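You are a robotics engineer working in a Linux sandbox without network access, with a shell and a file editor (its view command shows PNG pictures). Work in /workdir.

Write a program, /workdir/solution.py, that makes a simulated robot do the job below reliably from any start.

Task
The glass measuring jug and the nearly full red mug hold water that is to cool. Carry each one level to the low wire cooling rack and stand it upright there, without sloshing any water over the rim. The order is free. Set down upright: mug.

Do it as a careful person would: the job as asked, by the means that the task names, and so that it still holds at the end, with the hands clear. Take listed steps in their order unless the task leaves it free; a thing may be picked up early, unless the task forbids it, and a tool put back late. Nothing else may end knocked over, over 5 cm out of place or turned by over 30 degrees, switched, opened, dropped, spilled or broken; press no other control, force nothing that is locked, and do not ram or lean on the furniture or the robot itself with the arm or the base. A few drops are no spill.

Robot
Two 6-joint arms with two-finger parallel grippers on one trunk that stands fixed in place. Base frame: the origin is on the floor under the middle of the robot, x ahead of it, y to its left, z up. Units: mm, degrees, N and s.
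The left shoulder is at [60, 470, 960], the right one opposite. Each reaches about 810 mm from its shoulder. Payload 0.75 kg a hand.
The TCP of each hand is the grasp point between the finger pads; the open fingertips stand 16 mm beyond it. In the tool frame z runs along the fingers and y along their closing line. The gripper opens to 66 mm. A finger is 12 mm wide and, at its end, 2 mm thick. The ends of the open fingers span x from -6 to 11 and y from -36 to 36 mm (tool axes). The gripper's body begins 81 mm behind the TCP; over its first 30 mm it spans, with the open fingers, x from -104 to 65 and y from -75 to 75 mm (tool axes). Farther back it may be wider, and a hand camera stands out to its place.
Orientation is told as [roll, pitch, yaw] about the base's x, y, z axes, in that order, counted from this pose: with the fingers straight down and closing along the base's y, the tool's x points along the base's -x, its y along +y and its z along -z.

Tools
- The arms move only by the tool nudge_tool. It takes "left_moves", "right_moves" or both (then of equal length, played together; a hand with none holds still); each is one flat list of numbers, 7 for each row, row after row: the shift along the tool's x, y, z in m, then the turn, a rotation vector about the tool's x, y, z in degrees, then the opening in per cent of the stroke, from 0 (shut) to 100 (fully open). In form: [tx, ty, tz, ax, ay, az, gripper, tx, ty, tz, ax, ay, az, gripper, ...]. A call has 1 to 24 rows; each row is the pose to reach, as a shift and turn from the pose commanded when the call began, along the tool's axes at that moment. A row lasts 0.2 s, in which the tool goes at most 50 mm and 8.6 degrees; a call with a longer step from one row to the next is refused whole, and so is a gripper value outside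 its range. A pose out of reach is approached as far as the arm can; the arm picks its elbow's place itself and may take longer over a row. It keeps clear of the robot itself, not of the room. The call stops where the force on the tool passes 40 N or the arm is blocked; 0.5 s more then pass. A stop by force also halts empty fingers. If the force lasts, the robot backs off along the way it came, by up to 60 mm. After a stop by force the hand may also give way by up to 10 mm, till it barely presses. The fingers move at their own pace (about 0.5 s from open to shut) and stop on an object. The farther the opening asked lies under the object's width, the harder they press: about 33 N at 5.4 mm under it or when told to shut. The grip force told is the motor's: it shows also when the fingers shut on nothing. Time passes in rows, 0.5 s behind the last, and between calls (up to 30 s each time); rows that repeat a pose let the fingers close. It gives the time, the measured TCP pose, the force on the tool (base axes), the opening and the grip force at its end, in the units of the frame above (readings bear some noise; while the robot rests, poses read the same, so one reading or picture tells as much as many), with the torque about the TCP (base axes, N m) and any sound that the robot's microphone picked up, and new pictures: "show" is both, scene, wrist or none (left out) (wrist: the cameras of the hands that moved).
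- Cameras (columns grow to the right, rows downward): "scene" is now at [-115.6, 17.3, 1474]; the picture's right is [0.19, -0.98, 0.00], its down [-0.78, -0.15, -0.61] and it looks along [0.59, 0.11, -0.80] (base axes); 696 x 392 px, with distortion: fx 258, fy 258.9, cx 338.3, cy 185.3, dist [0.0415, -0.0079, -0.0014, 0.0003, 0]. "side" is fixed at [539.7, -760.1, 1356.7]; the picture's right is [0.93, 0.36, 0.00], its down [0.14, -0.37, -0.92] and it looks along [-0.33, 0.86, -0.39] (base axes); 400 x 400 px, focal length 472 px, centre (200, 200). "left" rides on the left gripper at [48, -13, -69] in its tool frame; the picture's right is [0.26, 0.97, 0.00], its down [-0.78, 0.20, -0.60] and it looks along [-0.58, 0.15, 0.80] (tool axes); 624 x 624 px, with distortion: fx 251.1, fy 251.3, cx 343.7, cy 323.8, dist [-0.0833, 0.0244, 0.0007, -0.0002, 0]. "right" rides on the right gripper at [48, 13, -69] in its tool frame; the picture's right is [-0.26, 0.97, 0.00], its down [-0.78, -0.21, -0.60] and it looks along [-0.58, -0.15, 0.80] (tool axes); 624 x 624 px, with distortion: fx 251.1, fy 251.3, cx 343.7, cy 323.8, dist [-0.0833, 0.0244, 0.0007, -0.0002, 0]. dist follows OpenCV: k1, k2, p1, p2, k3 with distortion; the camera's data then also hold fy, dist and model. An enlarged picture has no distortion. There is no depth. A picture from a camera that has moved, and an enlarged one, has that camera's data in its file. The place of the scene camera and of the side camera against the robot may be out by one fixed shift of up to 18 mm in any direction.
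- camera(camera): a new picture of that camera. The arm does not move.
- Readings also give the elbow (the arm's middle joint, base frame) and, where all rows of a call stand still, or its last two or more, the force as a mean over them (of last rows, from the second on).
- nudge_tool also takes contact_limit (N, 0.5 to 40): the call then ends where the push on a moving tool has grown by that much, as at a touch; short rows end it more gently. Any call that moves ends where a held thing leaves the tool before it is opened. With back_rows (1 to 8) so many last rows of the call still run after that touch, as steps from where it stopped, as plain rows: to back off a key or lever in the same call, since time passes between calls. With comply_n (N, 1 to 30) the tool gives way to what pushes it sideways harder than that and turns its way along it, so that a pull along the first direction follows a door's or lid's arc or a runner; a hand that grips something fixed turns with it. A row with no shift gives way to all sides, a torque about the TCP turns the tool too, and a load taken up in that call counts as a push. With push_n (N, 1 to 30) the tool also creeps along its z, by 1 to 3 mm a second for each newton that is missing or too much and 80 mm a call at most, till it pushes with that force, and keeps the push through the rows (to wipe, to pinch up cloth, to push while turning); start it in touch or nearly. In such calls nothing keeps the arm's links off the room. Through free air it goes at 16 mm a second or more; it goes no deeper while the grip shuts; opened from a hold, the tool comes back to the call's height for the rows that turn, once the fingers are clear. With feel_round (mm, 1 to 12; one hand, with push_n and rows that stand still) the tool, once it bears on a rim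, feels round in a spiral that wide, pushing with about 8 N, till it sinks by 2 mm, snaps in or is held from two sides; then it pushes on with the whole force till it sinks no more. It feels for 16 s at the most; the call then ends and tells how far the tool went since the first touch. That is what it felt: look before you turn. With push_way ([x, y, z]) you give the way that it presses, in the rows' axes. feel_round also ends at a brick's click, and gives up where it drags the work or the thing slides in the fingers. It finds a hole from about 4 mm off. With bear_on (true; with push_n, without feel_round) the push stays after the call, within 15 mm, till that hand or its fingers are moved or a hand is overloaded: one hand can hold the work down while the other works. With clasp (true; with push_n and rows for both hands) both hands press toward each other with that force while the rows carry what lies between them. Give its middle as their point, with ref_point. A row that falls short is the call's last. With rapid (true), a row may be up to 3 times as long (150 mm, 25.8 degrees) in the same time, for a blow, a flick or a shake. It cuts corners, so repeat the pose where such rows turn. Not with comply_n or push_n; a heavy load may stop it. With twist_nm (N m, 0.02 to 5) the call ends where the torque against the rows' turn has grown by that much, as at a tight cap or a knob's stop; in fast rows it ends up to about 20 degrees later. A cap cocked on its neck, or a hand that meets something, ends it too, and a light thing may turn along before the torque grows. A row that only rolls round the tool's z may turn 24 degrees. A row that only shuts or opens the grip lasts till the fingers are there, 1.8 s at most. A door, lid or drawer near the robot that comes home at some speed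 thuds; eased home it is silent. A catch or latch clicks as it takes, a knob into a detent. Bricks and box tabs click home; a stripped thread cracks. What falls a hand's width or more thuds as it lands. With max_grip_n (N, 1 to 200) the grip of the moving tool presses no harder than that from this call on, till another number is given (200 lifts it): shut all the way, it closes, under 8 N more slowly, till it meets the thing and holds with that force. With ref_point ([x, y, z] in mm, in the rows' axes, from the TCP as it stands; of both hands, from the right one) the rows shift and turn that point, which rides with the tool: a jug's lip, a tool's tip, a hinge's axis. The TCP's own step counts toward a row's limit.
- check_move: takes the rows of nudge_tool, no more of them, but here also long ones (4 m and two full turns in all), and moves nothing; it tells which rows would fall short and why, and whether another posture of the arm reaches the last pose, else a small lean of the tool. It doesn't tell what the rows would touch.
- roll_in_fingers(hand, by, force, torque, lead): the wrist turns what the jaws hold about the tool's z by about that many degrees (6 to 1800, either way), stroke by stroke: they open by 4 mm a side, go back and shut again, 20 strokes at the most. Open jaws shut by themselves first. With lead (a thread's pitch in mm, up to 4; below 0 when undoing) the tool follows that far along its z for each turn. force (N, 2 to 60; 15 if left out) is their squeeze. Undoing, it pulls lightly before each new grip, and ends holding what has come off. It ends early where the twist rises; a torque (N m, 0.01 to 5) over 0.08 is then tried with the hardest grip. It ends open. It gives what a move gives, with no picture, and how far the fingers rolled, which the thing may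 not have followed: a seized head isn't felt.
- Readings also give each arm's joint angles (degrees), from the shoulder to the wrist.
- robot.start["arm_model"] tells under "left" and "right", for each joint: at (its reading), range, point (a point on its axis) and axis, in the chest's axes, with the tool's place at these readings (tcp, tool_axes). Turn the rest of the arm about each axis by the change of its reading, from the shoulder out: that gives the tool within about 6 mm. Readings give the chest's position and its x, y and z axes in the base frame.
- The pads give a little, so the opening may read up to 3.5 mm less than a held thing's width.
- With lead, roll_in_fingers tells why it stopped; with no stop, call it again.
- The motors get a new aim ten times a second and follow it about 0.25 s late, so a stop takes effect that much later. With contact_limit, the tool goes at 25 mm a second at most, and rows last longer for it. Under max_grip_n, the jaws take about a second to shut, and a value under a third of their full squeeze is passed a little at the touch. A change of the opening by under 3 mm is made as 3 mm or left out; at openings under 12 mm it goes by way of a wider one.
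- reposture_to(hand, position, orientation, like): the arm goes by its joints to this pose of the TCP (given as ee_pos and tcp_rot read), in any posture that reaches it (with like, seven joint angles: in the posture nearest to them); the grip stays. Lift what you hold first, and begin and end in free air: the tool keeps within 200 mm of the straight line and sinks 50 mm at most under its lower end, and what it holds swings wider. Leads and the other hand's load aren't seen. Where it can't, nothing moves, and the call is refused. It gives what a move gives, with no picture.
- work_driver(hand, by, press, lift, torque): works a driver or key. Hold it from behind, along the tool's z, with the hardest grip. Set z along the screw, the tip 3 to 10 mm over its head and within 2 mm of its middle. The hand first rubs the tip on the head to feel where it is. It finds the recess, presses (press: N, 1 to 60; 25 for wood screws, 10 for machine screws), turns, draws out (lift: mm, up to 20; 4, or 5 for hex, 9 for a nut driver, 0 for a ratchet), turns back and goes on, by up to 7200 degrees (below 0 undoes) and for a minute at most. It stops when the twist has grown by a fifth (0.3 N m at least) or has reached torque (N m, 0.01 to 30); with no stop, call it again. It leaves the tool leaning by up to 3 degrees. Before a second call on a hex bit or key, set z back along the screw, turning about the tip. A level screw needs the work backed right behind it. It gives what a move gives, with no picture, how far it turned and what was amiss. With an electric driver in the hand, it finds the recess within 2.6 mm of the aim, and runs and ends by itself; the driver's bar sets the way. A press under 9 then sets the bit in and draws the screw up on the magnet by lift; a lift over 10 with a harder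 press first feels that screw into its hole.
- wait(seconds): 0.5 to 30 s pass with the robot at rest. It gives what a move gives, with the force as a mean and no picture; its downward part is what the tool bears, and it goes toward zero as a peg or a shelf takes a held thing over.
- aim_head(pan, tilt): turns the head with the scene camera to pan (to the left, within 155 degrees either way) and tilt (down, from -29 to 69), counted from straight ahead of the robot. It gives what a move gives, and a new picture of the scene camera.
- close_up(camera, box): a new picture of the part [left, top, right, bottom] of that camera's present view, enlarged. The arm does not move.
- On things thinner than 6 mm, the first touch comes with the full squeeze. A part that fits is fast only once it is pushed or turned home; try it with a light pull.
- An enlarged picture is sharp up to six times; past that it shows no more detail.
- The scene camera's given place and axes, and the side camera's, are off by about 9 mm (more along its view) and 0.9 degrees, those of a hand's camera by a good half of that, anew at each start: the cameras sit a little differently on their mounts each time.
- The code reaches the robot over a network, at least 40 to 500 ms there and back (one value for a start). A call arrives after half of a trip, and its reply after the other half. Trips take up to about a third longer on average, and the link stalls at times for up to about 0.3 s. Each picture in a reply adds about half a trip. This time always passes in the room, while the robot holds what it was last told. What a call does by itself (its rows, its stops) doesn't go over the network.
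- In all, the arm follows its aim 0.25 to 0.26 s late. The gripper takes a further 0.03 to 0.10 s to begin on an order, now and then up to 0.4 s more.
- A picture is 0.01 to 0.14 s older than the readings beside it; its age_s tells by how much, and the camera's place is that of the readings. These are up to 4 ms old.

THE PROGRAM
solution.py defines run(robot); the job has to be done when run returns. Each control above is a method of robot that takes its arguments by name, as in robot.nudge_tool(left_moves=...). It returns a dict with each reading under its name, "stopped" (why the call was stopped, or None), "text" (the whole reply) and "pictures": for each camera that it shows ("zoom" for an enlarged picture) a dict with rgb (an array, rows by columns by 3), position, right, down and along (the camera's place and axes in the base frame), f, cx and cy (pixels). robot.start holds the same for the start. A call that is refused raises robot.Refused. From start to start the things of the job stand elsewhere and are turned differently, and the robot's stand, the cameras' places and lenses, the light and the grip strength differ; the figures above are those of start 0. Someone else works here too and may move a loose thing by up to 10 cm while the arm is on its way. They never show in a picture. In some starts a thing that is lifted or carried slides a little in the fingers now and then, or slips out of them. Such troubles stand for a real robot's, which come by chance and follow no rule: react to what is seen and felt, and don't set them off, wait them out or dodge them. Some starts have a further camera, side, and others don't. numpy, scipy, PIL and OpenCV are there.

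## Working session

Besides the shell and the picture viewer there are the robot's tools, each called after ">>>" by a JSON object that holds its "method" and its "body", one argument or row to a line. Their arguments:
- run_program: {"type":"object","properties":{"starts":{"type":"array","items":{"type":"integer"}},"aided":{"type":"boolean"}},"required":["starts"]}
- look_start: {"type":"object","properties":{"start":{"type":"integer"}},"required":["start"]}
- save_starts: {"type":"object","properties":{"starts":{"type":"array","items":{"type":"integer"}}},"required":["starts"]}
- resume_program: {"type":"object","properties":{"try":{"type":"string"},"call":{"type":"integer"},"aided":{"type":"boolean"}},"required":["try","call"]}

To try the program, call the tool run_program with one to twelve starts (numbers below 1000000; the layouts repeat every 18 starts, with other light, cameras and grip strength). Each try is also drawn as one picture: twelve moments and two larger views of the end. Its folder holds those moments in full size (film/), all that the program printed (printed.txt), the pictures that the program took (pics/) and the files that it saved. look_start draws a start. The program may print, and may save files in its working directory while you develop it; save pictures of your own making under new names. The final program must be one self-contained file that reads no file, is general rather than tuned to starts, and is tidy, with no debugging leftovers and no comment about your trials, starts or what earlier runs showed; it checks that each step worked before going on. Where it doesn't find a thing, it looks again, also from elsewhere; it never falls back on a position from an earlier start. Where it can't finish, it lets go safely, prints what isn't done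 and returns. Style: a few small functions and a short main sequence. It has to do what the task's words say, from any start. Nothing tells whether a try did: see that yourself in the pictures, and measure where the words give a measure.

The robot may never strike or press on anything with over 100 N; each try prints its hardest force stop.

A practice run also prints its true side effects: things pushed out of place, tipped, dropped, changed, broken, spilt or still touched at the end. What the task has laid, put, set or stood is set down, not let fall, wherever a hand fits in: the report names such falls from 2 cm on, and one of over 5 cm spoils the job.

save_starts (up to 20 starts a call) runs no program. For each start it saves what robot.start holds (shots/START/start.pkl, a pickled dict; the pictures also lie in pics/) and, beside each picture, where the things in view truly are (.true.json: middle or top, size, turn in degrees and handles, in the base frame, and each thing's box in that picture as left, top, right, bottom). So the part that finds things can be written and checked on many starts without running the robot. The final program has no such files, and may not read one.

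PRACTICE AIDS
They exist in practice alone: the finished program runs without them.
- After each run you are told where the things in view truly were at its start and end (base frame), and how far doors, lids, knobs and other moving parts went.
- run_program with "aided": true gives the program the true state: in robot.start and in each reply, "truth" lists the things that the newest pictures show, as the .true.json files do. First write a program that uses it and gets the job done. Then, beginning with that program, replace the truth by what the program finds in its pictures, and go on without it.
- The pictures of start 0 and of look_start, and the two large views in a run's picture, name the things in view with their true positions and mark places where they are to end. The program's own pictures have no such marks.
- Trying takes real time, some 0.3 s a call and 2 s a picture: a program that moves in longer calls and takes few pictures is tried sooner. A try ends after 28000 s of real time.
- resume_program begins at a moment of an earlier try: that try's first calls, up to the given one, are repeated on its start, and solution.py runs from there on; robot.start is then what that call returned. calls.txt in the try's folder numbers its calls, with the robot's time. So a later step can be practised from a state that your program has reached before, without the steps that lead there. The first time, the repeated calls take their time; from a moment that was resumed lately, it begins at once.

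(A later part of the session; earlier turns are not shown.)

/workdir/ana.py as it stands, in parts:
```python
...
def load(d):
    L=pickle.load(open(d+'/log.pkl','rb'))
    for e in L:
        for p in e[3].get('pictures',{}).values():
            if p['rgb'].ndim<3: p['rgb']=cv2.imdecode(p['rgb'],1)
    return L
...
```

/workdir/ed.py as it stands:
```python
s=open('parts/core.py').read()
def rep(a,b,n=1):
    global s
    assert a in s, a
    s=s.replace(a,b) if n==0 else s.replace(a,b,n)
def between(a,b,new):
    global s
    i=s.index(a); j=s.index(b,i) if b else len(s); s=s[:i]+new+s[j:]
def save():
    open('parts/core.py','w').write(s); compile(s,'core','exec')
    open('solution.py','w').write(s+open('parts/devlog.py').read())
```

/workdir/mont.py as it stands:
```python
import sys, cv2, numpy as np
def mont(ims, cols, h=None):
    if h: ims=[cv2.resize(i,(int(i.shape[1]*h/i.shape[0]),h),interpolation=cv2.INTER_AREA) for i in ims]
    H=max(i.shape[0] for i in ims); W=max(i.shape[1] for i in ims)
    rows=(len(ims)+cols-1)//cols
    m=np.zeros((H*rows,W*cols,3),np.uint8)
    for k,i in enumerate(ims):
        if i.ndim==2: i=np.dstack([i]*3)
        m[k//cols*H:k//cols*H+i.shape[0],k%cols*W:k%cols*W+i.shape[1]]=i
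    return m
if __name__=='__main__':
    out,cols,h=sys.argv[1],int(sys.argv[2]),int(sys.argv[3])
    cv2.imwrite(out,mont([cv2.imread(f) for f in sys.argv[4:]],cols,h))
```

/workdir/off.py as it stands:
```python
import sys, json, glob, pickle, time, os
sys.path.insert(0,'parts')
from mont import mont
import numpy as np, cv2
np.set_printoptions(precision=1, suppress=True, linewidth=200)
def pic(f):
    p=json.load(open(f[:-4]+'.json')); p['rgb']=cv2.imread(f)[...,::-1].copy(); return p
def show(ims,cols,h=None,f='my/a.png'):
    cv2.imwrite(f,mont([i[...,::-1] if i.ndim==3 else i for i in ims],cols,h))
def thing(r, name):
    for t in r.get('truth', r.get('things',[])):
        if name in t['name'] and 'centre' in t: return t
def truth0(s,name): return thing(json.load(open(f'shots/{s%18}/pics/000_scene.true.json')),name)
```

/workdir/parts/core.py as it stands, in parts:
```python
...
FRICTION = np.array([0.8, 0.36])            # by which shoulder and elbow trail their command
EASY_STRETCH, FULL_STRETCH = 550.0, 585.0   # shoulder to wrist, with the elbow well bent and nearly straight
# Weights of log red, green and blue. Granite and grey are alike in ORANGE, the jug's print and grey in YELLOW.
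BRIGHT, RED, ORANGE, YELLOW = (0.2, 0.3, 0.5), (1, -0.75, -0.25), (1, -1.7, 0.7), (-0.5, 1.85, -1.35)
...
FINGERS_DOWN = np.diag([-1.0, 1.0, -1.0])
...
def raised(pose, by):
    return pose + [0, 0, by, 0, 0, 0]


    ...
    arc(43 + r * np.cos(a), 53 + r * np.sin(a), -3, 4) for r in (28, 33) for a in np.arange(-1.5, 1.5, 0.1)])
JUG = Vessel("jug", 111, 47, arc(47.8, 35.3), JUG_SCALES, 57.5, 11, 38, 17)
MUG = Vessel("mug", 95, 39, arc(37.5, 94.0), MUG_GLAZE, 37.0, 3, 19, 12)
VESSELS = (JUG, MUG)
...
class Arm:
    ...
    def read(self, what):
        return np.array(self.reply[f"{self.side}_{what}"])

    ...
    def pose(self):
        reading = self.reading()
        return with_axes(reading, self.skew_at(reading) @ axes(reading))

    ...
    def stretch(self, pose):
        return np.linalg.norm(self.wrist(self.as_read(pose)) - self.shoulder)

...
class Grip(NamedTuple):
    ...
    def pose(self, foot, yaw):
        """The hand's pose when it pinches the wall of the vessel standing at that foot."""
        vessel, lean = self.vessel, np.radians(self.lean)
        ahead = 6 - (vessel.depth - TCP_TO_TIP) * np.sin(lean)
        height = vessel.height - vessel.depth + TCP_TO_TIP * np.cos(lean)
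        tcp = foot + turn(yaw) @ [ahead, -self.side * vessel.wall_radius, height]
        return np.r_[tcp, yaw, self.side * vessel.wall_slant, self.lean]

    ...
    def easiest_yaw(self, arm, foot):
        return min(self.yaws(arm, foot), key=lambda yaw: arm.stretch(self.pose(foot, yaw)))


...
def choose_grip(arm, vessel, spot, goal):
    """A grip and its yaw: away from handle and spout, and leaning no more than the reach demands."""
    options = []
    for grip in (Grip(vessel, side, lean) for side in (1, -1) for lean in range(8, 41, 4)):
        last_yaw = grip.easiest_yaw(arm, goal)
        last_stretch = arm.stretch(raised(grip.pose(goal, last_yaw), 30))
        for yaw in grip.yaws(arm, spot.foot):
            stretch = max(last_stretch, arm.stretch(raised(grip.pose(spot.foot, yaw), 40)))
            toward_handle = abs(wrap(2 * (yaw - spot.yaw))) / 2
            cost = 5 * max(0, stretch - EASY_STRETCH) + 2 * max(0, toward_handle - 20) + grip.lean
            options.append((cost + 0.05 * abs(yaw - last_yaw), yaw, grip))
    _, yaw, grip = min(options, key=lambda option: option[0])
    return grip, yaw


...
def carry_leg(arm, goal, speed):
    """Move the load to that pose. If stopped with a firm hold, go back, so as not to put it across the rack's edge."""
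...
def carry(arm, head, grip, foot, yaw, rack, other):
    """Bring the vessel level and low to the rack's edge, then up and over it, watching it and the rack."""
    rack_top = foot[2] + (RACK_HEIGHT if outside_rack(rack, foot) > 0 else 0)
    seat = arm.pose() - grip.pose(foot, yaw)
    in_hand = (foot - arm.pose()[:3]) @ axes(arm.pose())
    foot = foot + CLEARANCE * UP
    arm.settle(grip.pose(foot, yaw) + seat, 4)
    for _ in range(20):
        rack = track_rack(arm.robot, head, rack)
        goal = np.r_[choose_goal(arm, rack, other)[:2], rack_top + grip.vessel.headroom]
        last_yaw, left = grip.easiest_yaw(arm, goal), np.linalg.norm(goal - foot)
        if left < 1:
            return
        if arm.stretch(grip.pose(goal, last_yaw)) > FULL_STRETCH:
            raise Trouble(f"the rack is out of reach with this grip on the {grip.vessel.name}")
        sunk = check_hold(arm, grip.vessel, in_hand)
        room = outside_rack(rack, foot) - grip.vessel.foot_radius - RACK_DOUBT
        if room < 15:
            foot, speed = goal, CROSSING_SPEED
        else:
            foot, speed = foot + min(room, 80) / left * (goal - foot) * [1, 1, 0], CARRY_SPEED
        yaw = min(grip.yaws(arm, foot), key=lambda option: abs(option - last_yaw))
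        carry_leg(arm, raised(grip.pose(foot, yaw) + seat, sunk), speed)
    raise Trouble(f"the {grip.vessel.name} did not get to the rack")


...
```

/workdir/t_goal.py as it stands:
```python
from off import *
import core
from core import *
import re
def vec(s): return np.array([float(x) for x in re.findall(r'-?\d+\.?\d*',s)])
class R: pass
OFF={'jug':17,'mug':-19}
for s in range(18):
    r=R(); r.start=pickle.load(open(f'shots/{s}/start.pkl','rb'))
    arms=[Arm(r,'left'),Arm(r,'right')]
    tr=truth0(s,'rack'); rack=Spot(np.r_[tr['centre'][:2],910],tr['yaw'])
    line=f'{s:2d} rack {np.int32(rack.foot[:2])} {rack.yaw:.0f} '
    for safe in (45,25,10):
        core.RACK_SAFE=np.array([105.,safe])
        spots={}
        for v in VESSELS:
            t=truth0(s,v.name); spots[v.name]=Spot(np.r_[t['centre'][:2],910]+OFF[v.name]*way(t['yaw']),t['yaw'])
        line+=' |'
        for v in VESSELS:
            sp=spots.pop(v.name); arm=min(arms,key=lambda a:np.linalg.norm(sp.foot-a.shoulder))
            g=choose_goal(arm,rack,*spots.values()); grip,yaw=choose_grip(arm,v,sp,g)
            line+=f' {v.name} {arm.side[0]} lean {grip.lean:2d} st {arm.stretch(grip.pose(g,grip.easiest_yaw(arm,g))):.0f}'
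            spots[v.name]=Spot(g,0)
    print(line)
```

```bash
cd /workdir && cat > t_lean.py <<'EOF'
from off import *
import re
def vec(s): return np.array([float(x) for x in re.findall(r'-?\d+\.?\d*',s)])
rows=[]
for d in sys.argv[2:]:
    if not os.path.exists(d+'/notes.txt'): continue
    L=pickle.load(open(d+'/log.pkl','rb'))
    lines=open(d+'/notes.txt').read().split('\n'); cur=None
    side={'mug':'r','jug':'l'}[sys.argv[1]]; S={'r':'right','l':'left'}[side]
    for i,l in enumerate(lines):
        if 'choose_grip' in l: g=l.split(); sd,lean=int(g[1]),int(g[3])
        if f' {side} transfer>pinch>fingers' in l:
            t=vec(l.split('gap')[1]); n=int(l.split()[0][1:])
            cur=dict(d=d[5:],sd=sd,lean=lean,gap=t[0],F=L[n-1][3][S+'_grasp_force'],dz0=vec(l.split('[')[1])[2]-t[3],tilt0=t[-1],sunk=[],dz=[],tilt=[]); rows.append(cur)
        if cur and f' {side} carry>' in l:
            t=vec(l.split('[')[-1]); cur['dz'].append(round(vec(l.split('[')[1])[2]-t[2]-cur['dz0'])); cur['tilt'].append(int(t[-1]))
        if cur and 'check_hold '+sys.argv[1] in l: cur['sunk'].append(float(vec(l)[0]))
for r in sorted(rows,key=lambda r:(r['lean'],r['sd'])):
    print(f"{r['d']:14s} side {r['sd']:2d} lean {r['lean']:2d} gap {r['gap']} F {r['F']:.0f} h {r['dz0']:.0f} tilt {r['tilt0']:.0f}>{r['tilt']} dz {r['dz']} sunk {r['sunk']}")
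EOF
python3 t_lean.py mug runs/063_* runs/064_* runs/065_* runs/075_*
```

```text
063_start309   side -1 lean  8 gap 5.4 F 25 h 47 tilt 1>[1, 1] dz [0, 4] sunk [0.0]
063_start309   side -1 lean  8 gap 3.8 F 25 h 43 tilt 3>[3, 2] dz [1, 4] sunk [0.0]
063_start318   side -1 lean  8 gap 4.4 F 24 h 46 tilt 2>[2, 2, 2, 2] dz [1, 0, 0, 0] sunk [0.0, 0.0]
063_start320   side -1 lean  8 gap 5.0 F 33 h 49 tilt 0>[0, 0, 1, 1] dz [0, 0, 0, 0] sunk [0.0, 0.0]
064_start326   side -1 lean  8 gap 5.1 F 31 h 44 tilt 1>[1, 1, 2] dz [0, 0, 1] sunk [0.0, 0.0]
064_start328   side -1 lean  8 gap 5.1 F 33 h 44 tilt 1>[1, 1, 1, 1] dz [0, -1, 0, 1] sunk [0.0, 0.0]
064_start336   side -1 lean  8 gap 5.0 F 26 h 44 tilt 0>[0, 0, 0, 3] dz [0, 1, 0, 8] sunk [0.0, 0.2]
063_start314   side  1 lean  8 gap 5.3 F 25 h 50 tilt 0>[0, 1] dz [1, 1] sunk [0.0]
063_start316   side  1 lean  8 gap 5.1 F 33 h 52 tilt 1>[1, 1, 0, 2] dz [0, 0, 1, -1] sunk [0.2, 0.4]
063_start317   side  1 lean  8 gap 5.0 F 22 h 48 tilt 0>[2, 1, 2] dz [1, 1, 1] sunk [0.4]
063_start319   side  1 lean  8 gap 5.4 F 22 h 46 tilt 0>[0, 0, 1] dz [0, 1, 1] sunk [0.4, 0.6]
063_start323   side  1 lean  8 gap 4.2 F 29 h 44 tilt 2>[1, 2, 2] dz [0, 3, 1] sunk [0.0, 0.2]
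064_start329   side  1 lean  8 gap 4.2 F 32 h 47 tilt 0>[2, 3, 4] dz [2, 2, 2] sunk [1.6]
064_start329   side  1 lean  8 gap 4.8 F 33 h 48 tilt 0>[3, 2, 2, 2, 3] dz [1, 1, 1, 1, 2] sunk [1.6, 1.8, 2.4]
064_start330   side  1 lean  8 gap 5.2 F 33 h 56 tilt 0>[0, 0, 0, 1] dz [0, 0, 1, -1] sunk [0.4, 1.0]
064_start331   side  1 lean  8 gap 4.5 F 32 h 48 tilt 0>[1, 1, 1, 1] dz [2, 1, 2, 2] sunk [0.8, 0.8]
064_start341   side  1 lean  8 gap 4.3 F 24 h 48 tilt 0>[0, 1, 0] dz [1, 3, 2] sunk [0.0, 0.0]
065_start11    side  1 lean  8 gap 4.0 F 22 h 46 tilt 0>[2, 2] dz [1, 2] sunk [1.4]
065_start17    side  1 lean  8 gap 4.6 F 20 h 48 tilt 0>[2, 2, 2, 2] dz [2, 2, 2, 3] sunk [1.0, 1.6]
064_start327   side -1 lean 12 gap 5.2 F 33 h 50 tilt 1>[1, 1, 0, 1] dz [1, 0, 0, -1] sunk [0.0, 0.4]
064_start338   side -1 lean 12 gap 5.0 F 31 h 47 tilt 0>[0, 1] dz [0, 16] sunk [0.0]
064_start338   side -1 lean 12 gap 4.3 F 31 h 46 tilt 1>[1, 1, 2] dz [0, 0, 0] sunk [0.0]
065_start8     side  1 lean 12 gap 5.5 F 19 h 45 tilt 2>[1, 0, 1] dz [0, 0, 0] sunk [0.4, 1.0]
065_start14    side -1 lean 16 gap 5.8 F 22 h 45 tilt 0>[1, 0, 1, 0, 3] dz [0, 1, 1, 1, 5] sunk [0.0, 0.0, 0.0]
064_start324   side -1 lean 20 gap 5.4 F 33 h 43 tilt 1>[1, 1, 1, 1, 0] dz [0, 0, 0, 0, 0] sunk [0.0, 0.0, 0.0]
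063_start321   side  1 lean 20 gap 5.5 F 33 h 47 tilt 1>[0, 0, 1, 2] dz [0, 0, -1, 0] sunk [0.2, 0.0]
065_start1     side  1 lean 20 gap 5.6 F 23 h 45 tilt 0>[1, 0, 1, 0] dz [0, -1, -1, 0] sunk [0.0, 0.0]
065_start15    side  1 lean 20 gap 5.4 F 22 h 51 tilt 1>[0, 0, 1, 1] dz [1, 1, 0, 0] sunk [0.0, 0.0]
065_start9     side -1 lean 24 gap 5.4 F 21 h 46 tilt 1>[0, 0, 1, 1] dz [1, 0, 0, 1] sunk [0.0, 0.4]
063_start315   side -1 lean 28 gap 6.3 F 30 h 41 tilt 1>[1, 1, 1, 2, 1] dz [-1, 0, 0, -2, -1] sunk [0.0, 0.0]
064_start340   side -1 lean 28 gap 5.4 F 26 h 44 tilt 1>[2, 3, 2, 3] dz [2, 3, 3, 4] sunk [2.8, 3.2]
063_start307   side  1 lean 28 gap 5.6 F 33 h 43 tilt 2>[1, 1, 1, 2, 2] dz [0, 0, 0, 0, 3] sunk [0.0, 0.0]
064_start325   side  1 lean 28 gap 6.1 F 33 h 42 tilt 1>[0, 0, 1, 1] dz [0, 0, 0, 1] sunk [0.0, 0.8]
063_start322   side -1 lean 32 gap 5.4 F 30 h 46 tilt 0>[2, 2, 1, 2] dz [3, 3, 3, 5] sunk [2.8, 1.4]
064_start340   side -1 lean 32 gap 6.4 F 26 h 43 tilt 1>[4, 5] dz [4, 5] sunk []
065_start16    side -1 lean 36 gap 6.5 F 23 h 44 tilt 1>[3, 6] dz [3, 5] sunk []
065_start16    side -1 lean 36 gap 6.2 F 23 h 43 tilt 1>[4, 4] dz [4, 4] sunk []
065_start16    side -1 lean 36 gap 6.7 F 23 h 42 tilt 1>[3, 4] dz [4, 4] sunk []
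065_start16    side -1 lean 36 gap 6.7 F 22 h 43 tilt 1>[4, 5, 5, 5] dz [4, 5, 6, 8] sunk [4.4, 3.8]
075_start2763  side -1 lean 36 gap 7.2 F 29 h 39 tilt 2>[5, 6, 6] dz [2, 2, 2] sunk []
075_start2763  side -1 lean 36 gap 7.0 F 29 h 38 tilt 1>[3, 3, 3, 4, 4] dz [1, 1, 1, 0, 0] sunk [4.6, 4.0]
```

```bash
cd /workdir && python3 - <<'EOF'
from ed import *
rep('''    """A grip and its yaw: away from handle and spout, and leaning no more than the reach demands."""
''','''    """A grip and its yaw, away from handle and spout. A strong lean holds badly, so the arm rather stretches."""
''')
rep('''        last_yaw = grip.easiest_yaw(arm, goal)
        last_stretch''','''        allowed = np.interp(grip.lean, (16, 28), (EASY_STRETCH, FULL_STRETCH - 10))
        last_yaw = grip.easiest_yaw(arm, goal)
        last_stretch''')
rep("cost = 5 * max(0, stretch - EASY_STRETCH) + 2","cost = 5 * max(0, stretch - allowed) + 2")
save()
EOF
diff final_v4.py parts/core.py; sed -i 's/for safe in (45,25,10)/for safe in (25,)/' t_goal.py && python3 t_goal.py
```

```text
468c468
<     """A grip and its yaw: away from handle and spout, and leaning no more than the reach demands."""
---
>     """A grip and its yaw, away from handle and spout. A strong lean holds badly, so the arm rather stretches."""
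470a471
>         allowed = np.interp(grip.lean, (16, 28), (EASY_STRETCH, FULL_STRETCH - 10))
476c477
<             cost = 5 * max(0, stretch - EASY_STRETCH) + 2 * max(0, toward_handle - 20) + grip.lean
---
>             cost = 5 * max(0, stretch - allowed) + 2 * max(0, toward_handle - 20) + grip.lean
 0 rack [429  82] -94  | jug l lean  8 st 431 mug r lean 20 st 535
 1 rack [374 133] -85  | jug l lean  8 st 365 mug r lean 24 st 538
 2 rack [436 -29] 103  | jug l lean  8 st 489 mug r lean  8 st 513
 3 rack [403  30] -87  | jug l lean  8 st 438 mug r lean  8 st 520
 4 rack [450   0] -90  | jug l lean  8 st 486 mug r lean  8 st 525
 5 rack [392   9] -95  | jug l lean  8 st 451 mug r lean  8 st 494
 6 rack [469  24] 93  | jug l lean  8 st 481 mug r lean 16 st 536
 7 rack [453 -72] -99  | jug l lean 16 st 531 mug r lean  8 st 479
 8 rack [435  34] -77  | jug l lean  8 st 448 mug r lean 16 st 532
 9 rack [445 116] 97  | jug l lean  8 st 414 mug r lean 28 st 551
10 rack [400  50] -90  | jug l lean  8 st 427 mug r lean  8 st 530
11 rack [394 -42] -74  | jug l lean  8 st 475 mug r lean  8 st 483
12 rack [397 -25] 85  | jug l lean  8 st 476 mug r lean  8 st 475
13 rack [383  66] 97  | jug l lean  8 st 404 mug r lean 12 st 529
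14 rack [450  50] -90  | jug l lean  8 st 457 mug r lean 20 st 527
15 rack [450  50] -90  | jug l lean  8 st 457 mug r lean 20 st 527
16 rack [400 140] 73  | jug l lean  8 st 401 mug r lean 24 st 549
17 rack [468 -15] -92  | jug l lean  8 st 508 mug r lean  8 st 526
```

>>> {"method": "run_program", "body": {
  "starts": [2763,513,16,340,322,315,307,325,511,520],
  "aided": true
}}

```text
start 2763: the program ran to its end; ended at 227 s after 134 calls; force stops 0; side effects: none; picture: runs/076_start2763/film.png
truly, at the start (base frame, mm): glass measuring jug middle [432.0, 469.0, 965.0], turned 163.0 degrees; cooling rack top [445.0, 116.0, 928.0], turned 97.0 degrees; mug middle [521.0, -227.0, 957.0], turned -16.0 degrees; cooling rack middle [445.0, 116.0, 919.0], turned 97.0 degrees
truly, at the end (base frame, mm): glass measuring jug middle [402.0, 205.0, 983.0], turned 93.0 degrees; cooling rack top [445.0, 116.0, 928.0], turned 97.0 degrees; mug middle [440.0, 26.0, 975.0], turned 20.0 degrees
truly, parts that move: near left burner knob turns from 0 (shut) to 200 (open) degrees: 0 at the start, 0 to 0 on the way, 0 at the end; stand mixer whisk turns from 0 (shut) to 360 (open) degrees: 0 at the start, 0 to 0 on the way, 0 at the end
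transfer: the mug is not where it was seen

start 513: the program ran to its end; ended at 169 s after 100 calls; force stops 0; side effects: none; picture: runs/076_start513/film.png
truly, at the start (base frame, mm): glass measuring jug middle [432.0, 469.0, 965.0], turned 163.0 degrees; cooling rack top [445.0, 116.0, 928.0], turned 97.0 degrees; mug middle [521.0, -227.0, 957.0], turned -16.0 degrees; cooling rack middle [445.0, 116.0, 919.0], turned 97.0 degrees
truly, at the end (base frame, mm): glass measuring jug middle [418.0, 201.0, 983.0], turned 173.0 degrees; cooling rack top [445.0, 116.0, 928.0], turned 97.0 degrees; mug middle [441.0, 0.0, 975.0], turned 6.0 degrees
truly, parts that move: near left burner knob turns from 0 (shut) to 200 (open) degrees: 0 at the start, 0 to 0 on the way, 0 at the end; stand mixer whisk turns from 0 (shut) to 360 (open) degrees: 0 at the start, 0 to 0 on the way, 0 at the end; stand mixer speed dial turns from 0 (shut) to 180 (open) degrees: 0 at the start, 0 to 0 on the way, 0 at the end

start 16: the program ran to its end; ended at 130 s after 90 calls; force stops 0; side effects: none; picture: runs/076_start16/film.png
truly, at the start (base frame, mm): glass measuring jug middle [350.0, 535.0, 965.0], turned -78.0 degrees; cooling rack top [400.0, 140.0, 928.0], turned 73.0 degrees; mug middle [308.0, -159.0, 957.0], turned 175.0 degrees; cooling rack middle [400.0, 140.0, 919.0], turned 73.0 degrees; near left burner knob middle [621.0, -569.0, 926.0], turned to 0.0 degrees (shut 0.0, open 200.0); milk pan middle [710.0, -365.0, 973.0], turned 45.0 degrees
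truly, at the end (base frame, mm): glass measuring jug middle [434.0, 282.0, 983.0], turned -85.0 degrees; cooling rack top [400.0, 140.0, 928.0], turned 73.0 degrees; mug middle [357.0, 61.0, 975.0], turned -168.0 degrees; near left burner knob middle [621.0, -569.0, 926.0], turned to 0.0 degrees (shut 0.0, open 200.0); clear bowl cover middle [710.0, 641.0, 1142.0], turned -90.0 degrees; stand mixer whisk middle [710.0, 647.0, 1314.0], turned to 0.0 degrees (shut 0.0, open 360.0); steel mixer bowl middle [718.0, 616.0, 1029.0], turned -71.0 degrees
truly, parts that move: near left burner knob turns from 0 (shut) to 200 (open) degrees: 0 at the start, 0 to 0 on the way, 0 at the end; stand mixer whisk turns from 0 (shut) to 360 (open) degrees: 0 at the start, 0 to 0 on the way, 0 at the end

start 340: the program ran to its end; ended at 128 s after 90 calls; force stops 0; side effects: none; picture: runs/076_start340/film.png
truly, at the start (base frame, mm): glass measuring jug middle [350.0, 535.0, 965.0], turned -78.0 degrees; cooling rack top [400.0, 140.0, 928.0], turned 73.0 degrees; mug middle [308.0, -159.0, 957.0], turned 175.0 degrees; cooling rack middle [400.0, 140.0, 919.0], turned 73.0 degrees; near left burner knob middle [621.0, -569.0, 926.0], turned to 0.0 degrees (shut 0.0, open 200.0); milk pan middle [710.0, -365.0, 973.0], turned 45.0 degrees
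truly, at the end (base frame, mm): glass measuring jug middle [412.0, 270.0, 983.0], turned -86.0 degrees; cooling rack top [400.0, 140.0, 928.0], turned 73.0 degrees; mug middle [337.0, 49.0, 975.0], turned -168.0 degrees; near left burner knob middle [621.0, -569.0, 926.0], turned to 0.0 degrees (shut 0.0, open 200.0); clear bowl cover middle [710.0, 641.0, 1142.0], turned -90.0 degrees; stand mixer whisk middle [710.0, 647.0, 1314.0], turned to 0.0 degrees (shut 0.0, open 360.0); steel mixer bowl middle [718.0, 616.0, 1029.0], turned -71.0 degrees
truly, parts that move: near left burner knob turns from 0 (shut) to 200 (open) degrees: 0 at the start, 0 to 0 on the way, 0 at the end; stand mixer whisk turns from 0 (shut) to 360 (open) degrees: 0 at the start, 0 to 0 on the way, 0 at the end; stand mixer speed dial turns from 0 (shut) to 180 (open) degrees: 0 at the start, 0 to 0 on the way, 0 at the end

start 322: the program ran to its end; ended at 136 s after 88 calls; force stops 0; side effects: none; picture: runs/076_start322/film.png
truly, at the start (base frame, mm): glass measuring jug middle [350.0, 535.0, 965.0], turned -78.0 degrees; cooling rack top [400.0, 140.0, 928.0], turned 73.0 degrees; mug middle [308.0, -159.0, 957.0], turned 175.0 degrees; cooling rack middle [400.0, 140.0, 919.0], turned 73.0 degrees; near left burner knob middle [621.0, -569.0, 926.0], turned to 0.0 degrees (shut 0.0, open 200.0); milk pan middle [710.0, -365.0, 973.0], turned 45.0 degrees
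truly, at the end (base frame, mm): glass measuring jug middle [409.0, 271.0, 983.0], turned -89.0 degrees; cooling rack top [400.0, 140.0, 928.0], turned 73.0 degrees; mug middle [332.0, 49.0, 975.0], turned -165.0 degrees; near left burner knob middle [621.0, -569.0, 926.0], turned to 0.0 degrees (shut 0.0, open 200.0); clear bowl cover middle [710.0, 641.0, 1142.0], turned -90.0 degrees; stand mixer whisk middle [710.0, 647.0, 1314.0], turned to 0.0 degrees (shut 0.0, open 360.0); steel mixer bowl middle [718.0, 616.0, 1029.0], turned -71.0 degrees
truly, parts that move: near left burner knob turns from 0 (shut) to 200 (open) degrees: 0 at the start, 0 to 0 on the way, 0 at the end; stand mixer whisk turns from 0 (shut) to 360 (open) degrees: 0 at the start, 0 to 0 on the way, 0 at the end; stand mixer speed dial turns from 0 (shut) to 180 (open) degrees: 0 at the start, 0 to 0 on the way, 0 at the end

start 315: the program ran to its end; ended at 147 s after 92 calls; force stops 0; side effects: none; picture: runs/076_start315/film.png
truly, at the start (base frame, mm): glass measuring jug middle [432.0, 469.0, 965.0], turned 163.0 degrees; cooling rack top [445.0, 116.0, 928.0], turned 97.0 degrees; mug middle [521.0, -227.0, 957.0], turned -16.0 degrees; cooling rack middle [445.0, 116.0, 919.0], turned 97.0 degrees
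truly, at the end (base frame, mm): glass measuring jug middle [392.0, 194.0, 983.0], turned 86.0 degrees; cooling rack top [445.0, 116.0, 928.0], turned 97.0 degrees; mug middle [434.0, 16.0, 975.0], turned 7.0 degrees
truly, parts that move: near left burner knob turns from 0 (shut) to 200 (open) degrees: 0 at the start, 0 to 0 on the way, 0 at the end; stand mixer whisk turns from 0 (shut) to 360 (open) degrees: 0 at the start, 0 to 0 on the way, 0 at the end

start 307: the program ran to its end; ended at 141 s after 88 calls; force stops 0; side effects: none; picture: runs/076_start307/film.png
truly, at the start (base frame, mm): glass measuring jug middle [365.0, 503.0, 965.0], turned 108.0 degrees; cooling rack top [374.0, 133.0, 928.0], turned -85.0 degrees; mug middle [440.0, -171.0, 957.0], turned -123.0 degrees; cooling rack middle [374.0, 133.0, 919.0], turned -85.0 degrees; near left burner knob middle [621.0, -569.0, 926.0], turned to 0.0 degrees (shut 0.0, open 200.0); milk pan middle [710.0, -365.0, 973.0], turned 45.0 degrees
truly, at the end (base frame, mm): glass measuring jug middle [357.0, 223.0, 983.0], turned 89.0 degrees; cooling rack top [374.0, 133.0, 928.0], turned -85.0 degrees; mug middle [369.0, 22.0, 975.0], turned -104.0 degrees; near left burner knob middle [621.0, -569.0, 926.0], turned to 0.0 degrees (shut 0.0, open 200.0); clear bowl cover middle [710.0, 641.0, 1142.0], turned -90.0 degrees; stand mixer whisk middle [710.0, 647.0, 1314.0], turned to 0.0 degrees (shut 0.0, open 360.0); steel mixer bowl middle [718.0, 616.0, 1029.0], turned -71.0 degrees
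truly, parts that move: near left burner knob turns from 0 (shut) to 200 (open) degrees: 0 at the start, 0 to 0 on the way, 0 at the end; stand mixer whisk turns from 0 (shut) to 360 (open) degrees: 0 at the start, 0 to 0 on the way, 0 at the end; stand mixer speed dial turns from 0 (shut) to 180 (open) degrees: 0 at the start, 0 to 0 on the way, 0 at the end

start 325: the program ran to its end; ended at 157 s after 97 calls; force stops 0; side effects: none; picture: runs/076_start325/film.png
truly, at the start (base frame, mm): glass measuring jug middle [365.0, 503.0, 965.0], turned 108.0 degrees; cooling rack top [374.0, 133.0, 928.0], turned -85.0 degrees; mug middle [440.0, -171.0, 957.0], turned -123.0 degrees; cooling rack middle [374.0, 133.0, 919.0], turned -85.0 degrees; near left burner knob middle [621.0, -569.0, 926.0], turned to 0.0 degrees (shut 0.0, open 200.0); milk pan middle [710.0, -365.0, 973.0], turned 45.0 degrees
truly, at the end (base frame, mm): glass measuring jug middle [339.0, 235.0, 983.0], turned 92.0 degrees; cooling rack top [374.0, 133.0, 928.0], turned -85.0 degrees; mug middle [359.0, 38.0, 975.0], turned -104.0 degrees; near left burner knob middle [621.0, -569.0, 926.0], turned to 0.0 degrees (shut 0.0, open 200.0); clear bowl cover middle [710.0, 641.0, 1142.0], turned -90.0 degrees; stand mixer whisk middle [710.0, 647.0, 1314.0], turned to 0.0 degrees (shut 0.0, open 360.0); steel mixer bowl middle [718.0, 616.0, 1029.0], turned -71.0 degrees
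truly, parts that move: near left burner knob turns from 0 (shut) to 200 (open) degrees: 0 at the start, 0 to 0 on the way, 0 at the end; stand mixer whisk turns from 0 (shut) to 360 (open) degrees: 0 at the start, 0 to 0 on the way, 0 at the end; stand mixer speed dial turns from 0 (shut) to 180 (open) degrees: 0 at the start, 0 to 0 on the way, 0 at the end

start 511: the program ran to its end; ended at 159 s after 100 calls; force stops 0; side effects: none; picture: runs/076_start511/film.png
truly, at the start (base frame, mm): glass measuring jug middle [458.0, 317.0, 965.0], turned 63.0 degrees; cooling rack top [453.0, -72.0, 928.0], turned -99.0 degrees; mug middle [523.0, -404.0, 957.0], turned 74.0 degrees; cooling rack middle [453.0, -72.0, 919.0], turned -99.0 degrees
truly, at the end (base frame, mm): glass measuring jug middle [446.0, -4.0, 983.0], turned 64.0 degrees; cooling rack top [453.0, -72.0, 928.0], turned -99.0 degrees; mug middle [420.0, -174.0, 975.0], turned 74.0 degrees; stand mixer speed dial middle [705.0, 662.0, 1080.0], turned to 0.0 degrees (shut 0.0, open 180.0); stand mixer plug middle [640.0, 828.0, 1090.0], turned 0.0 degrees
truly, parts that move: stand mixer speed dial turns from 0 (shut) to 180 (open) degrees: 0 at the start, 0 to 0 on the way, 0 at the end; stand mixer whisk turns from 0 (shut) to 360 (open) degrees: 0 at the start, 0 to 0 on the way, 0 at the end; stand mixer head turns from 0 (shut) to 58 (open) degrees: 58 at the start, 58 to 58 on the way, 58 at the end; near left burner knob turns from 0 (shut) to 200 (open) degrees: 0 at the start, 0 to 0 on the way, 0 at the end; near right burner knob turns from 0 (shut) to 200 (open) degrees: 0 at the start, 0 to 0 on the way, 0 at the end

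start 520: the program ran to its end; ended at 163 s after 93 calls; force stops 0; side effects: none; picture: runs/076_start520/film.png
truly, at the start (base frame, mm): glass measuring jug middle [350.0, 535.0, 965.0], turned -78.0 degrees; cooling rack top [400.0, 140.0, 928.0], turned 73.0 degrees; mug middle [308.0, -159.0, 957.0], turned 175.0 degrees; cooling rack middle [400.0, 140.0, 919.0], turned 73.0 degrees; near left burner knob middle [621.0, -569.0, 926.0], turned to 0.0 degrees (shut 0.0, open 200.0); milk pan middle [710.0, -365.0, 973.0], turned 45.0 degrees
truly, at the end (base frame, mm): glass measuring jug middle [425.0, 258.0, 983.0], turned -88.0 degrees; cooling rack top [400.0, 140.0, 928.0], turned 73.0 degrees; mug middle [348.0, 38.0, 975.0], turned -171.0 degrees; near left burner knob middle [621.0, -569.0, 926.0], turned to 0.0 degrees (shut 0.0, open 200.0); clear bowl cover middle [710.0, 641.0, 1142.0], turned -90.0 degrees; stand mixer whisk middle [710.0, 647.0, 1314.0], turned to 0.0 degrees (shut 0.0, open 360.0); steel mixer bowl middle [718.0, 616.0, 1029.0], turned -71.0 degrees
truly, parts that move: near left burner knob turns from 0 (shut) to 200 (open) degrees: 0 at the start, 0 to 0 on the way, 0 at the end; stand mixer whisk turns from 0 (shut) to 360 (open) degrees: 0 at the start, 0 to 0 on the way, 0 at the end; stand mixer speed dial turns from 0 (shut) to 180 (open) degrees: 0 at the start, 0 to 0 on the way, 0 at the end
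```

```bash
cd /workdir && python3 t_lean.py mug runs/076_* && python3 t_lean.py jug runs/076_* && for d in runs/076_*; do echo $d; grep choose_grip $d/notes.txt | tail -1; grep " r carry>carry_leg" $d/notes.txt | tail -1 | cut -c1-170; done
```

```text
076_start511   side  1 lean  8 gap 5.1 F 20 h 48 tilt 0>[2, 2, 3, 2] dz [2, 2, 2, 2] sunk [1.8, 3.0]
076_start315   side -1 lean 24 gap 5.9 F 30 h 41 tilt 1>[1, 1, 1] dz [0, 0, -1] sunk [0.0, 0.6]
076_start322   side -1 lean 24 gap 5.6 F 30 h 44 tilt 0>[1, 0, 0, 0] dz [0, 1, 2, 3] sunk [0.4, 0.0]
076_start340   side -1 lean 24 gap 5.2 F 26 h 48 tilt 0>[1, 1, 1, 1] dz [1, 1, 1, 3] sunk [0.6, 0.4]
076_start513   side -1 lean 24 gap 5.8 F 33 h 40 tilt 1>[1, 1, 1] dz [0, 0, 0] sunk [0.4, 0.6]
076_start520   side -1 lean 24 gap 4.4 F 33 h 48 tilt 1>[1, 1, 1, 0] dz [1, 0, 1, 3] sunk [0.0, 0.4]
076_start307   side  1 lean 24 gap 5.6 F 33 h 43 tilt 1>[1, 1, 1] dz [0, 0, 0] sunk [0.0]
076_start16    side -1 lean 28 gap 5.5 F 23 h 44 tilt 1>[3, 3, 2, 3] dz [3, 4, 5, 6] sunk [4.4, 4.0]
076_start2763  side -1 lean 28 gap 6.4 F 29 h 39 tilt 1>[1, 1, 4] dz [0, 0, 17] sunk [0.0]
076_start2763  side -1 lean 28 gap 6.1 F 29 h 40 tilt 1>[1, 0] dz [1, 0] sunk [0.2]
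076_start325   side  1 lean 28 gap 6.1 F 33 h 43 tilt 1>[0, 0, 1, 1] dz [1, 0, 0, 1] sunk [0.0, 0.4]
076_start16    side -1 lean  8 gap 3.8 F 23 h 27 tilt 3>[2, 2, 2] dz [1, 0, 2] sunk [0.4, 0.4]
076_start2763  side -1 lean  8 gap 5.1 F 29 h 28 tilt 2>[2, 2, 2, 2, 2] dz [0, 1, 5, 6, 4] sunk [0.0, 0.0]
076_start307   side -1 lean  8 gap 5.1 F 33 h 29 tilt 3>[2, 2, 2] dz [0, 15, 9] sunk [0.0, 9.2]
076_start315   side -1 lean  8 gap 4.6 F 30 h 26 tilt 3>[2, 3, 3, 3, 3] dz [1, 1, 8, 9, 7] sunk [0.0, 0.0]
076_start322   side -1 lean  8 gap 3.7 F 30 h 29 tilt 3>[2, 2, 2] dz [1, 1, 0] sunk [0.0, 0.0]
076_start325   side -1 lean  8 gap 5.2 F 33 h 30 tilt 2>[1, 2, 2, 2] dz [1, 0, 0, -1] sunk [0.0, 0.0]
076_start340   side -1 lean  8 gap 4.3 F 26 h 29 tilt 2>[2, 3, 3] dz [0, 0, -1] sunk [1.4, 0.0]
076_start520   side -1 lean  8 gap 4.0 F 33 h 30 tilt 3>[3, 3, 4] dz [1, 0, 0] sunk [0.0, 1.4]
076_start513   side  1 lean  8 gap 4.2 F 33 h 33 tilt 2>[2, 2, 1, 3] dz [1, 0, -1, -4] sunk [0.4, 2.2]
076_start511   side -1 lean 20 gap 6.9 F 19 h 31 tilt 1>[3, 3, 2, 3, 4] dz [3, 3, 2, 3, 2] sunk [7.2, 7.8, 4.8]
runs/076_start16
    choose_grip -1 lean 28 yaw 192 goal [369.8  62.1 928. ] stretch 376 559
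#73 103s r carry>carry_leg>move [ 386.9   31.5 1029.7] j [  31   53   67 -147] |F| 33 Fz -15 gap 5.8  [357.  59. 979.] -167.0 tilt 3
runs/076_start2763
    choose_grip -1 lean 28 yaw 186 goal [425.9  13.9 928. ] stretch 487 561
#116 196s r carry>carry_leg>move [ 439.   -22.7 1024.4] j [  32   53   71 -146] |F| 30 Fz -13 gap 6.1  [440.  24. 984.] 20.0 tilt 0
runs/076_start307
    choose_grip 1 lean 24 yaw -106 goal [371.7  32.8 928. ] stretch 461 549
#71 114s r carry>carry_leg>move [ 334.9   29.9 1028.2] j [ 29  56  72 148] |F| 33 Fz -17 gap 5.6  [366.  20. 985.] -105.0 tilt 1
runs/076_start315
    choose_grip -1 lean 24 yaw 178 goal [417.9   2.5 928. ] stretch 461 551
#74 117s r carry>carry_leg>move [ 429.1  -30.8 1029. ] j [  31   52   76 -148] |F| 30 Fz -14 gap 5.9  [433.  15. 989.] 7.0 tilt 1
runs/076_start322
    choose_grip -1 lean 24 yaw 192 goal [344.   50.1 928. ] stretch 388 550
#73 110s r carry>carry_leg>move [ 362.    20.8 1023.4] j [  28   58   69 -148] |F| 30 Fz -15 gap 5.7  [331.  48. 976.] -165.0 tilt 0
runs/076_start325
    choose_grip 1 lean 28 yaw -107 goal [364.8  48.7 928. ] stretch 451 546
#80 127s r carry>carry_leg>move [ 326.2   45.4 1024.7] j [ 29  58  68 146] |F| 32 Fz -15 gap 5.8  [356.  36. 981.] -105.0 tilt 1
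runs/076_start340
    choose_grip -1 lean 24 yaw 191 goal [350.   50.7 928. ] stretch 389 553
#75 104s r carry>carry_leg>move [ 367.9   19.  1028.6] j [  29   57   69 -148] |F| 32 Fz -14 gap 5.3  [339.  48. 977.] -167.0 tilt 1
runs/076_start511
    choose_grip 1 lean 8 yaw -89 goal [ 416.9 -193.   928. ] stretch 479 471
#79 127s r carry>carry_leg>move [ 377.4 -202.2 1044.3] j [  8  83  84 124] |F| 22 Fz -12 gap 5.4  [ 417. -175.  994.] 74.0 tilt 2
runs/076_start513
    choose_grip -1 lean 24 yaw 179 goal [425.6 -12.5 928. ] stretch 455 544
#82 138s r carry>carry_leg>move [ 435.5  -47.2 1028.1] j [  30   55   75 -147] |F| 29 Fz -14 gap 5.8  [440.  -3. 989.] 5.0 tilt 1
runs/076_start520
    choose_grip -1 lean 24 yaw 191 goal [361.6  38.7 928. ] stretch 390 549
#78 133s r carry>carry_leg>move [ 377.7    6.1 1029.3] j [  27   60   68 -148] |F| 32 Fz -15 gap 4.4  [349.  37. 978.] -171.0 tilt 0
```

```bash
cd /workdir && cat > t_clear.py <<'EOF'
from off import *
from core import *
class R: pass
rows={'jug':[],'mug':[]}
for d in sys.argv[1:]:
    L=pickle.load(open(d+'/log.pkl','rb')); last={}; pinch_={}
    for n,st,kw,r in L:
        if n!='nudge_tool': continue
        S='left' if 'left_moves' in kw else 'right'; name='jug' if S=='left' else 'mug'
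        tool=Rotation.from_euler('xyz',r[S+'_tcp_rot'],degrees=True).as_matrix()@FINGERS_DOWN
        p=np.array(r[S+'_ee_pos']); s=np.linalg.norm(p-200*tool[:,2]-[60,470 if S=='left' else -470,960])
        t=thing(r,name)
        if 'pinch' in st and 'fingers' in st: pinch_[S]=(s,p[2])
        if 'carry_leg' in st and t and S in last and np.linalg.norm(p-last[S][1])>125 and not r['stopped']:
            rad={'jug':47,'mug':39}[name]
            clear=t['centre'][2]-{'jug':983,'mug':975}[name]-rad*np.radians(t['tilt'])
            rows[name].append((pinch_[S][0],last[S][0],s,p[2]-pinch_[S][1]-18,clear,d[5:]))
        last[S]=(s,p)
for k,v in rows.items():
    print(k,'stretch at pinch, before, after | read clearance, true clearance')
    for r in sorted(v,key=lambda r:r[2]-r[0]): print('  %.0f %.0f %.0f  gain %4.0f | %5.1f %5.1f %s'%(*r[:3],r[2]-r[0],*r[3:]))
    e=np.array([r[:5] for r in v]); 
    for nm,x in (('gain from pinch',e[:,2]-e[:,0]),('gain in leg',e[:,2]-e[:,1]),('end',e[:,2])):
        c=np.polyfit(x,e[:,4],1); print(nm,'%.3f %.1f'%tuple(c),'res %.1f'%np.std(e[:,4]-np.polyval(c,x)),'of %.1f'%e[:,4].std())
EOF
python3 t_clear.py runs/063_* runs/064_* runs/065_* runs/075_* runs/076_*
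```

```text
jug stretch at pinch, before, after | read clearance, true clearance
  440 447 437  gain   -2 |  14.2  13.4 065_start8
  479 474 490  gain   11 |  21.0  19.4 063_start323
  479 475 491  gain   12 |  21.0  19.4 065_start17
  443 447 458  gain   15 |  20.5  17.4 063_start314
  402 394 426  gain   24 |  19.2  17.4 065_start14
  482 481 516  gain   34 |  24.5  13.5 064_start341
  321 321 359  gain   38 |  15.0  16.5 064_start325
  363 361 406  gain   43 |  18.8  17.7 064_start324
  361 358 407  gain   46 |  14.9  11.4 063_start315
  382 376 429  gain   46 |  20.7  24.5 076_start513
  426 418 473  gain   47 |  15.0  17.2 064_start328
  310 318 359  gain   49 |  16.7  17.4 065_start1
  405 401 454  gain   49 |  18.5  19.5 064_start338
  348 362 398  gain   50 |  16.8  13.5 063_start319
  324 327 373  gain   50 |  17.1  18.4 076_start325
  380 378 431  gain   51 |  18.4  15.7 063_start316
  361 354 414  gain   53 |  15.4   8.5 076_start315
  403 412 457  gain   54 |  19.0  10.7 063_start320
  323 326 380  gain   57 |  17.7  18.5 063_start307
  359 360 417  gain   58 |  15.6  12.4 076_start2763
  360 354 419  gain   58 |  14.7  10.5 065_start9
  385 392 444  gain   58 |  18.3  18.5 065_start15
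  356 357 416  gain   60 |  15.9  12.4 075_start2763
  380 376 442  gain   62 |  21.0  20.4 064_start329
  322 330 393  gain   71 |  23.7  15.4 076_start307
  315 327 397  gain   82 |  15.4  15.5 064_start340
  312 326 396  gain   84 |  13.9  13.5 063_start322
  387 398 472  gain   85 |  14.8  14.5 063_start321
  397 408 484  gain   87 |  17.8  18.5 063_start317
  395 408 485  gain   89 |  16.8  17.5 065_start11
  313 328 408  gain   96 |  16.6  16.2 065_start16
  313 327 410  gain   97 |  14.2  14.4 076_start322
  314 328 413  gain   98 |  14.4  14.5 076_start340
  328 356 435  gain  107 |  24.5  12.7 063_start309
  364 383 474  gain  110 |  14.7  14.4 063_start318
  313 327 424  gain  111 |  15.5  14.4 076_start16
  324 352 437  gain  113 |  14.1  14.7 064_start327
  315 331 428  gain  113 |  15.5  14.7 076_start520
  351 380 469  gain  118 |  14.1  13.4 064_start336
  363 387 485  gain  123 |  15.0  14.5 064_start330
  384 392 508  gain  124 |  19.1  18.5 064_start326
  405 440 536  gain  131 |  13.9  15.5 064_start331
  400 441 552  gain  152 |  19.7  15.7 076_start511
gain from pinch -0.015 16.7 res 3.0 of 3.0
gain in leg -0.015 16.6 res 3.0 of 3.0
end 0.007 12.4 res 3.0 of 3.0
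mug stretch at pinch, before, after | read clearance, true clearance
  489 485 462  gain  -27 |  18.6  17.3 064_start331
  486 489 491  gain    4 |  20.1  17.6 076_start511
  510 515 523  gain   13 |  11.8  11.3 063_start314
  503 496 519  gain   16 |  19.9  18.6 064_start326
  499 502 540  gain   42 |  19.3  19.3 065_start8
  480 481 532  gain   53 |  16.9  17.6 063_start316
  456 461 515  gain   59 |  12.5   8.6 063_start309
  479 495 545  gain   66 |   7.7   8.0 065_start1
  478 489 550  gain   72 |  12.7  12.3 065_start9
  432 441 508  gain   76 |  13.2   9.0 064_start329
  485 491 565  gain   79 |   8.1   9.0 076_start2763
  463 477 543  gain   80 |  11.4  12.3 063_start315
  455 475 538  gain   83 |   5.5   1.6 063_start307
  477 489 561  gain   84 |  12.6  13.3 076_start513
  448 463 533  gain   85 |  11.8  13.3 064_start327
  477 492 567  gain   91 |  12.2  13.3 076_start315
  467 474 559  gain   92 |   9.0   9.3 076_start307
  454 478 546  gain   92 |   6.3   5.3 064_start325
  430 445 527  gain   97 |  12.4  11.0 064_start341
  453 475 556  gain  102 |   6.0   5.3 076_start325
  441 464 545  gain  104 |  13.5  11.3 075_start2763
  376 388 484  gain  108 |  12.1   3.0 064_start336
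  431 453 540  gain  109 |  10.1   9.6 063_start323
  374 387 483  gain  109 |  10.5  10.6 063_start318
  431 454 542  gain  110 |  11.9   8.6 065_start17
  429 437 540  gain  111 |  12.7  12.6 064_start338
  407 424 526  gain  119 |   8.7   9.3 065_start15
  401 415 528  gain  127 |   8.6   8.6 063_start321
  408 430 537  gain  129 |  10.3  11.3 064_start330
  413 446 547  gain  134 |  10.2  10.3 063_start320
  342 351 476  gain  134 |  11.0   8.6 063_start317
  340 347 484  gain  143 |  12.9  10.6 065_start11
  403 438 548  gain  146 |   8.4   7.3 064_start328
  391 437 539  gain  148 |   9.7  11.0 064_start324
  385 429 536  gain  151 |  10.3   4.0 065_start14
  382 402 552  gain  170 |   5.0   3.0 076_start520
  359 391 530  gain  171 |   7.1   1.6 063_start322
  380 405 555  gain  175 |   3.0   1.0 076_start322
  381 409 557  gain  176 |   4.5   1.3 076_start340
  363 398 540  gain  177 |   7.3   2.0 064_start340
  356 393 542  gain  185 |  10.4   9.3 063_start319
  344 393 533  gain  189 |   8.6  -1.4 065_start16
  368 410 565  gain  197 |   9.3   2.0 076_start16
gain from pinch -0.073 16.8 res 3.4 of 5.1
gain in leg -0.086 16.6 res 3.6 of 5.1
end -0.051 36.1 res 4.9 of 5.1
```

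```bash
cd /workdir && python3 - <<'EOF'
from ed import *
rep("EASY_STRETCH, FULL_STRETCH = 550.0, 585.0   # shoulder to wrist, with the elbow well bent and nearly straight\n",
    "EASY_STRETCH, FULL_STRETCH = 550.0, 585.0   # shoulder to wrist, with the elbow well bent and nearly straight\n"
    "DROOP = 0.045                               # of the hand, for each millimetre that the arm stretches\n")
rep("57.5, 11, 38, 17)","57.5, 11, 38, 15)")
rep("37.0, 3, 19, 12)","37.0, 3, 19, 9)")
rep('''    seat = arm.pose() - grip.pose(foot, yaw)
''','''    seat, first_stretch = arm.pose() - grip.pose(foot, yaw), arm.stretch(arm.pose())
''')
rep('''        carry_leg(arm, raised(grip.pose(foot, yaw) + seat, sunk), speed)
''','''        pose = grip.pose(foot, yaw) + seat
        carry_leg(arm, raised(pose, sunk + DROOP * (arm.stretch(pose) - first_stretch)), speed)
''')
save()
EOF
diff final_v4.py parts/core.py; awk 'length>120' parts/core.py
```

```text
28a29
> DROOP = 0.045                               # of the hand, for each millimetre that the arm stretches
105,106c106,107
< JUG = Vessel("jug", 111, 47, arc(47.8, 35.3), JUG_SCALES, 57.5, 11, 38, 17)
< MUG = Vessel("mug", 95, 39, arc(37.5, 94.0), MUG_GLAZE, 37.0, 3, 19, 12)
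---
> JUG = Vessel("jug", 111, 47, arc(47.8, 35.3), JUG_SCALES, 57.5, 11, 38, 15)
> MUG = Vessel("mug", 95, 39, arc(37.5, 94.0), MUG_GLAZE, 37.0, 3, 19, 9)
468c469
<     """A grip and its yaw: away from handle and spout, and leaning no more than the reach demands."""
---
>     """A grip and its yaw, away from handle and spout. A strong lean holds badly, so the arm rather stretches."""
470a472
>         allowed = np.interp(grip.lean, (16, 28), (EASY_STRETCH, FULL_STRETCH - 10))
476c478
<             cost = 5 * max(0, stretch - EASY_STRETCH) + 2 * max(0, toward_handle - 20) + grip.lean
---
>             cost = 5 * max(0, stretch - allowed) + 2 * max(0, toward_handle - 20) + grip.lean
584c586
<     seat = arm.pose() - grip.pose(foot, yaw)
---
>     seat, first_stretch = arm.pose() - grip.pose(foot, yaw), arm.stretch(arm.pose())
603c605,606
<         carry_leg(arm, raised(grip.pose(foot, yaw) + seat, sunk), speed)
---
>         pose = grip.pose(foot, yaw) + seat
>         carry_leg(arm, raised(pose, sunk + DROOP * (arm.stretch(pose) - first_stretch)), speed)
```

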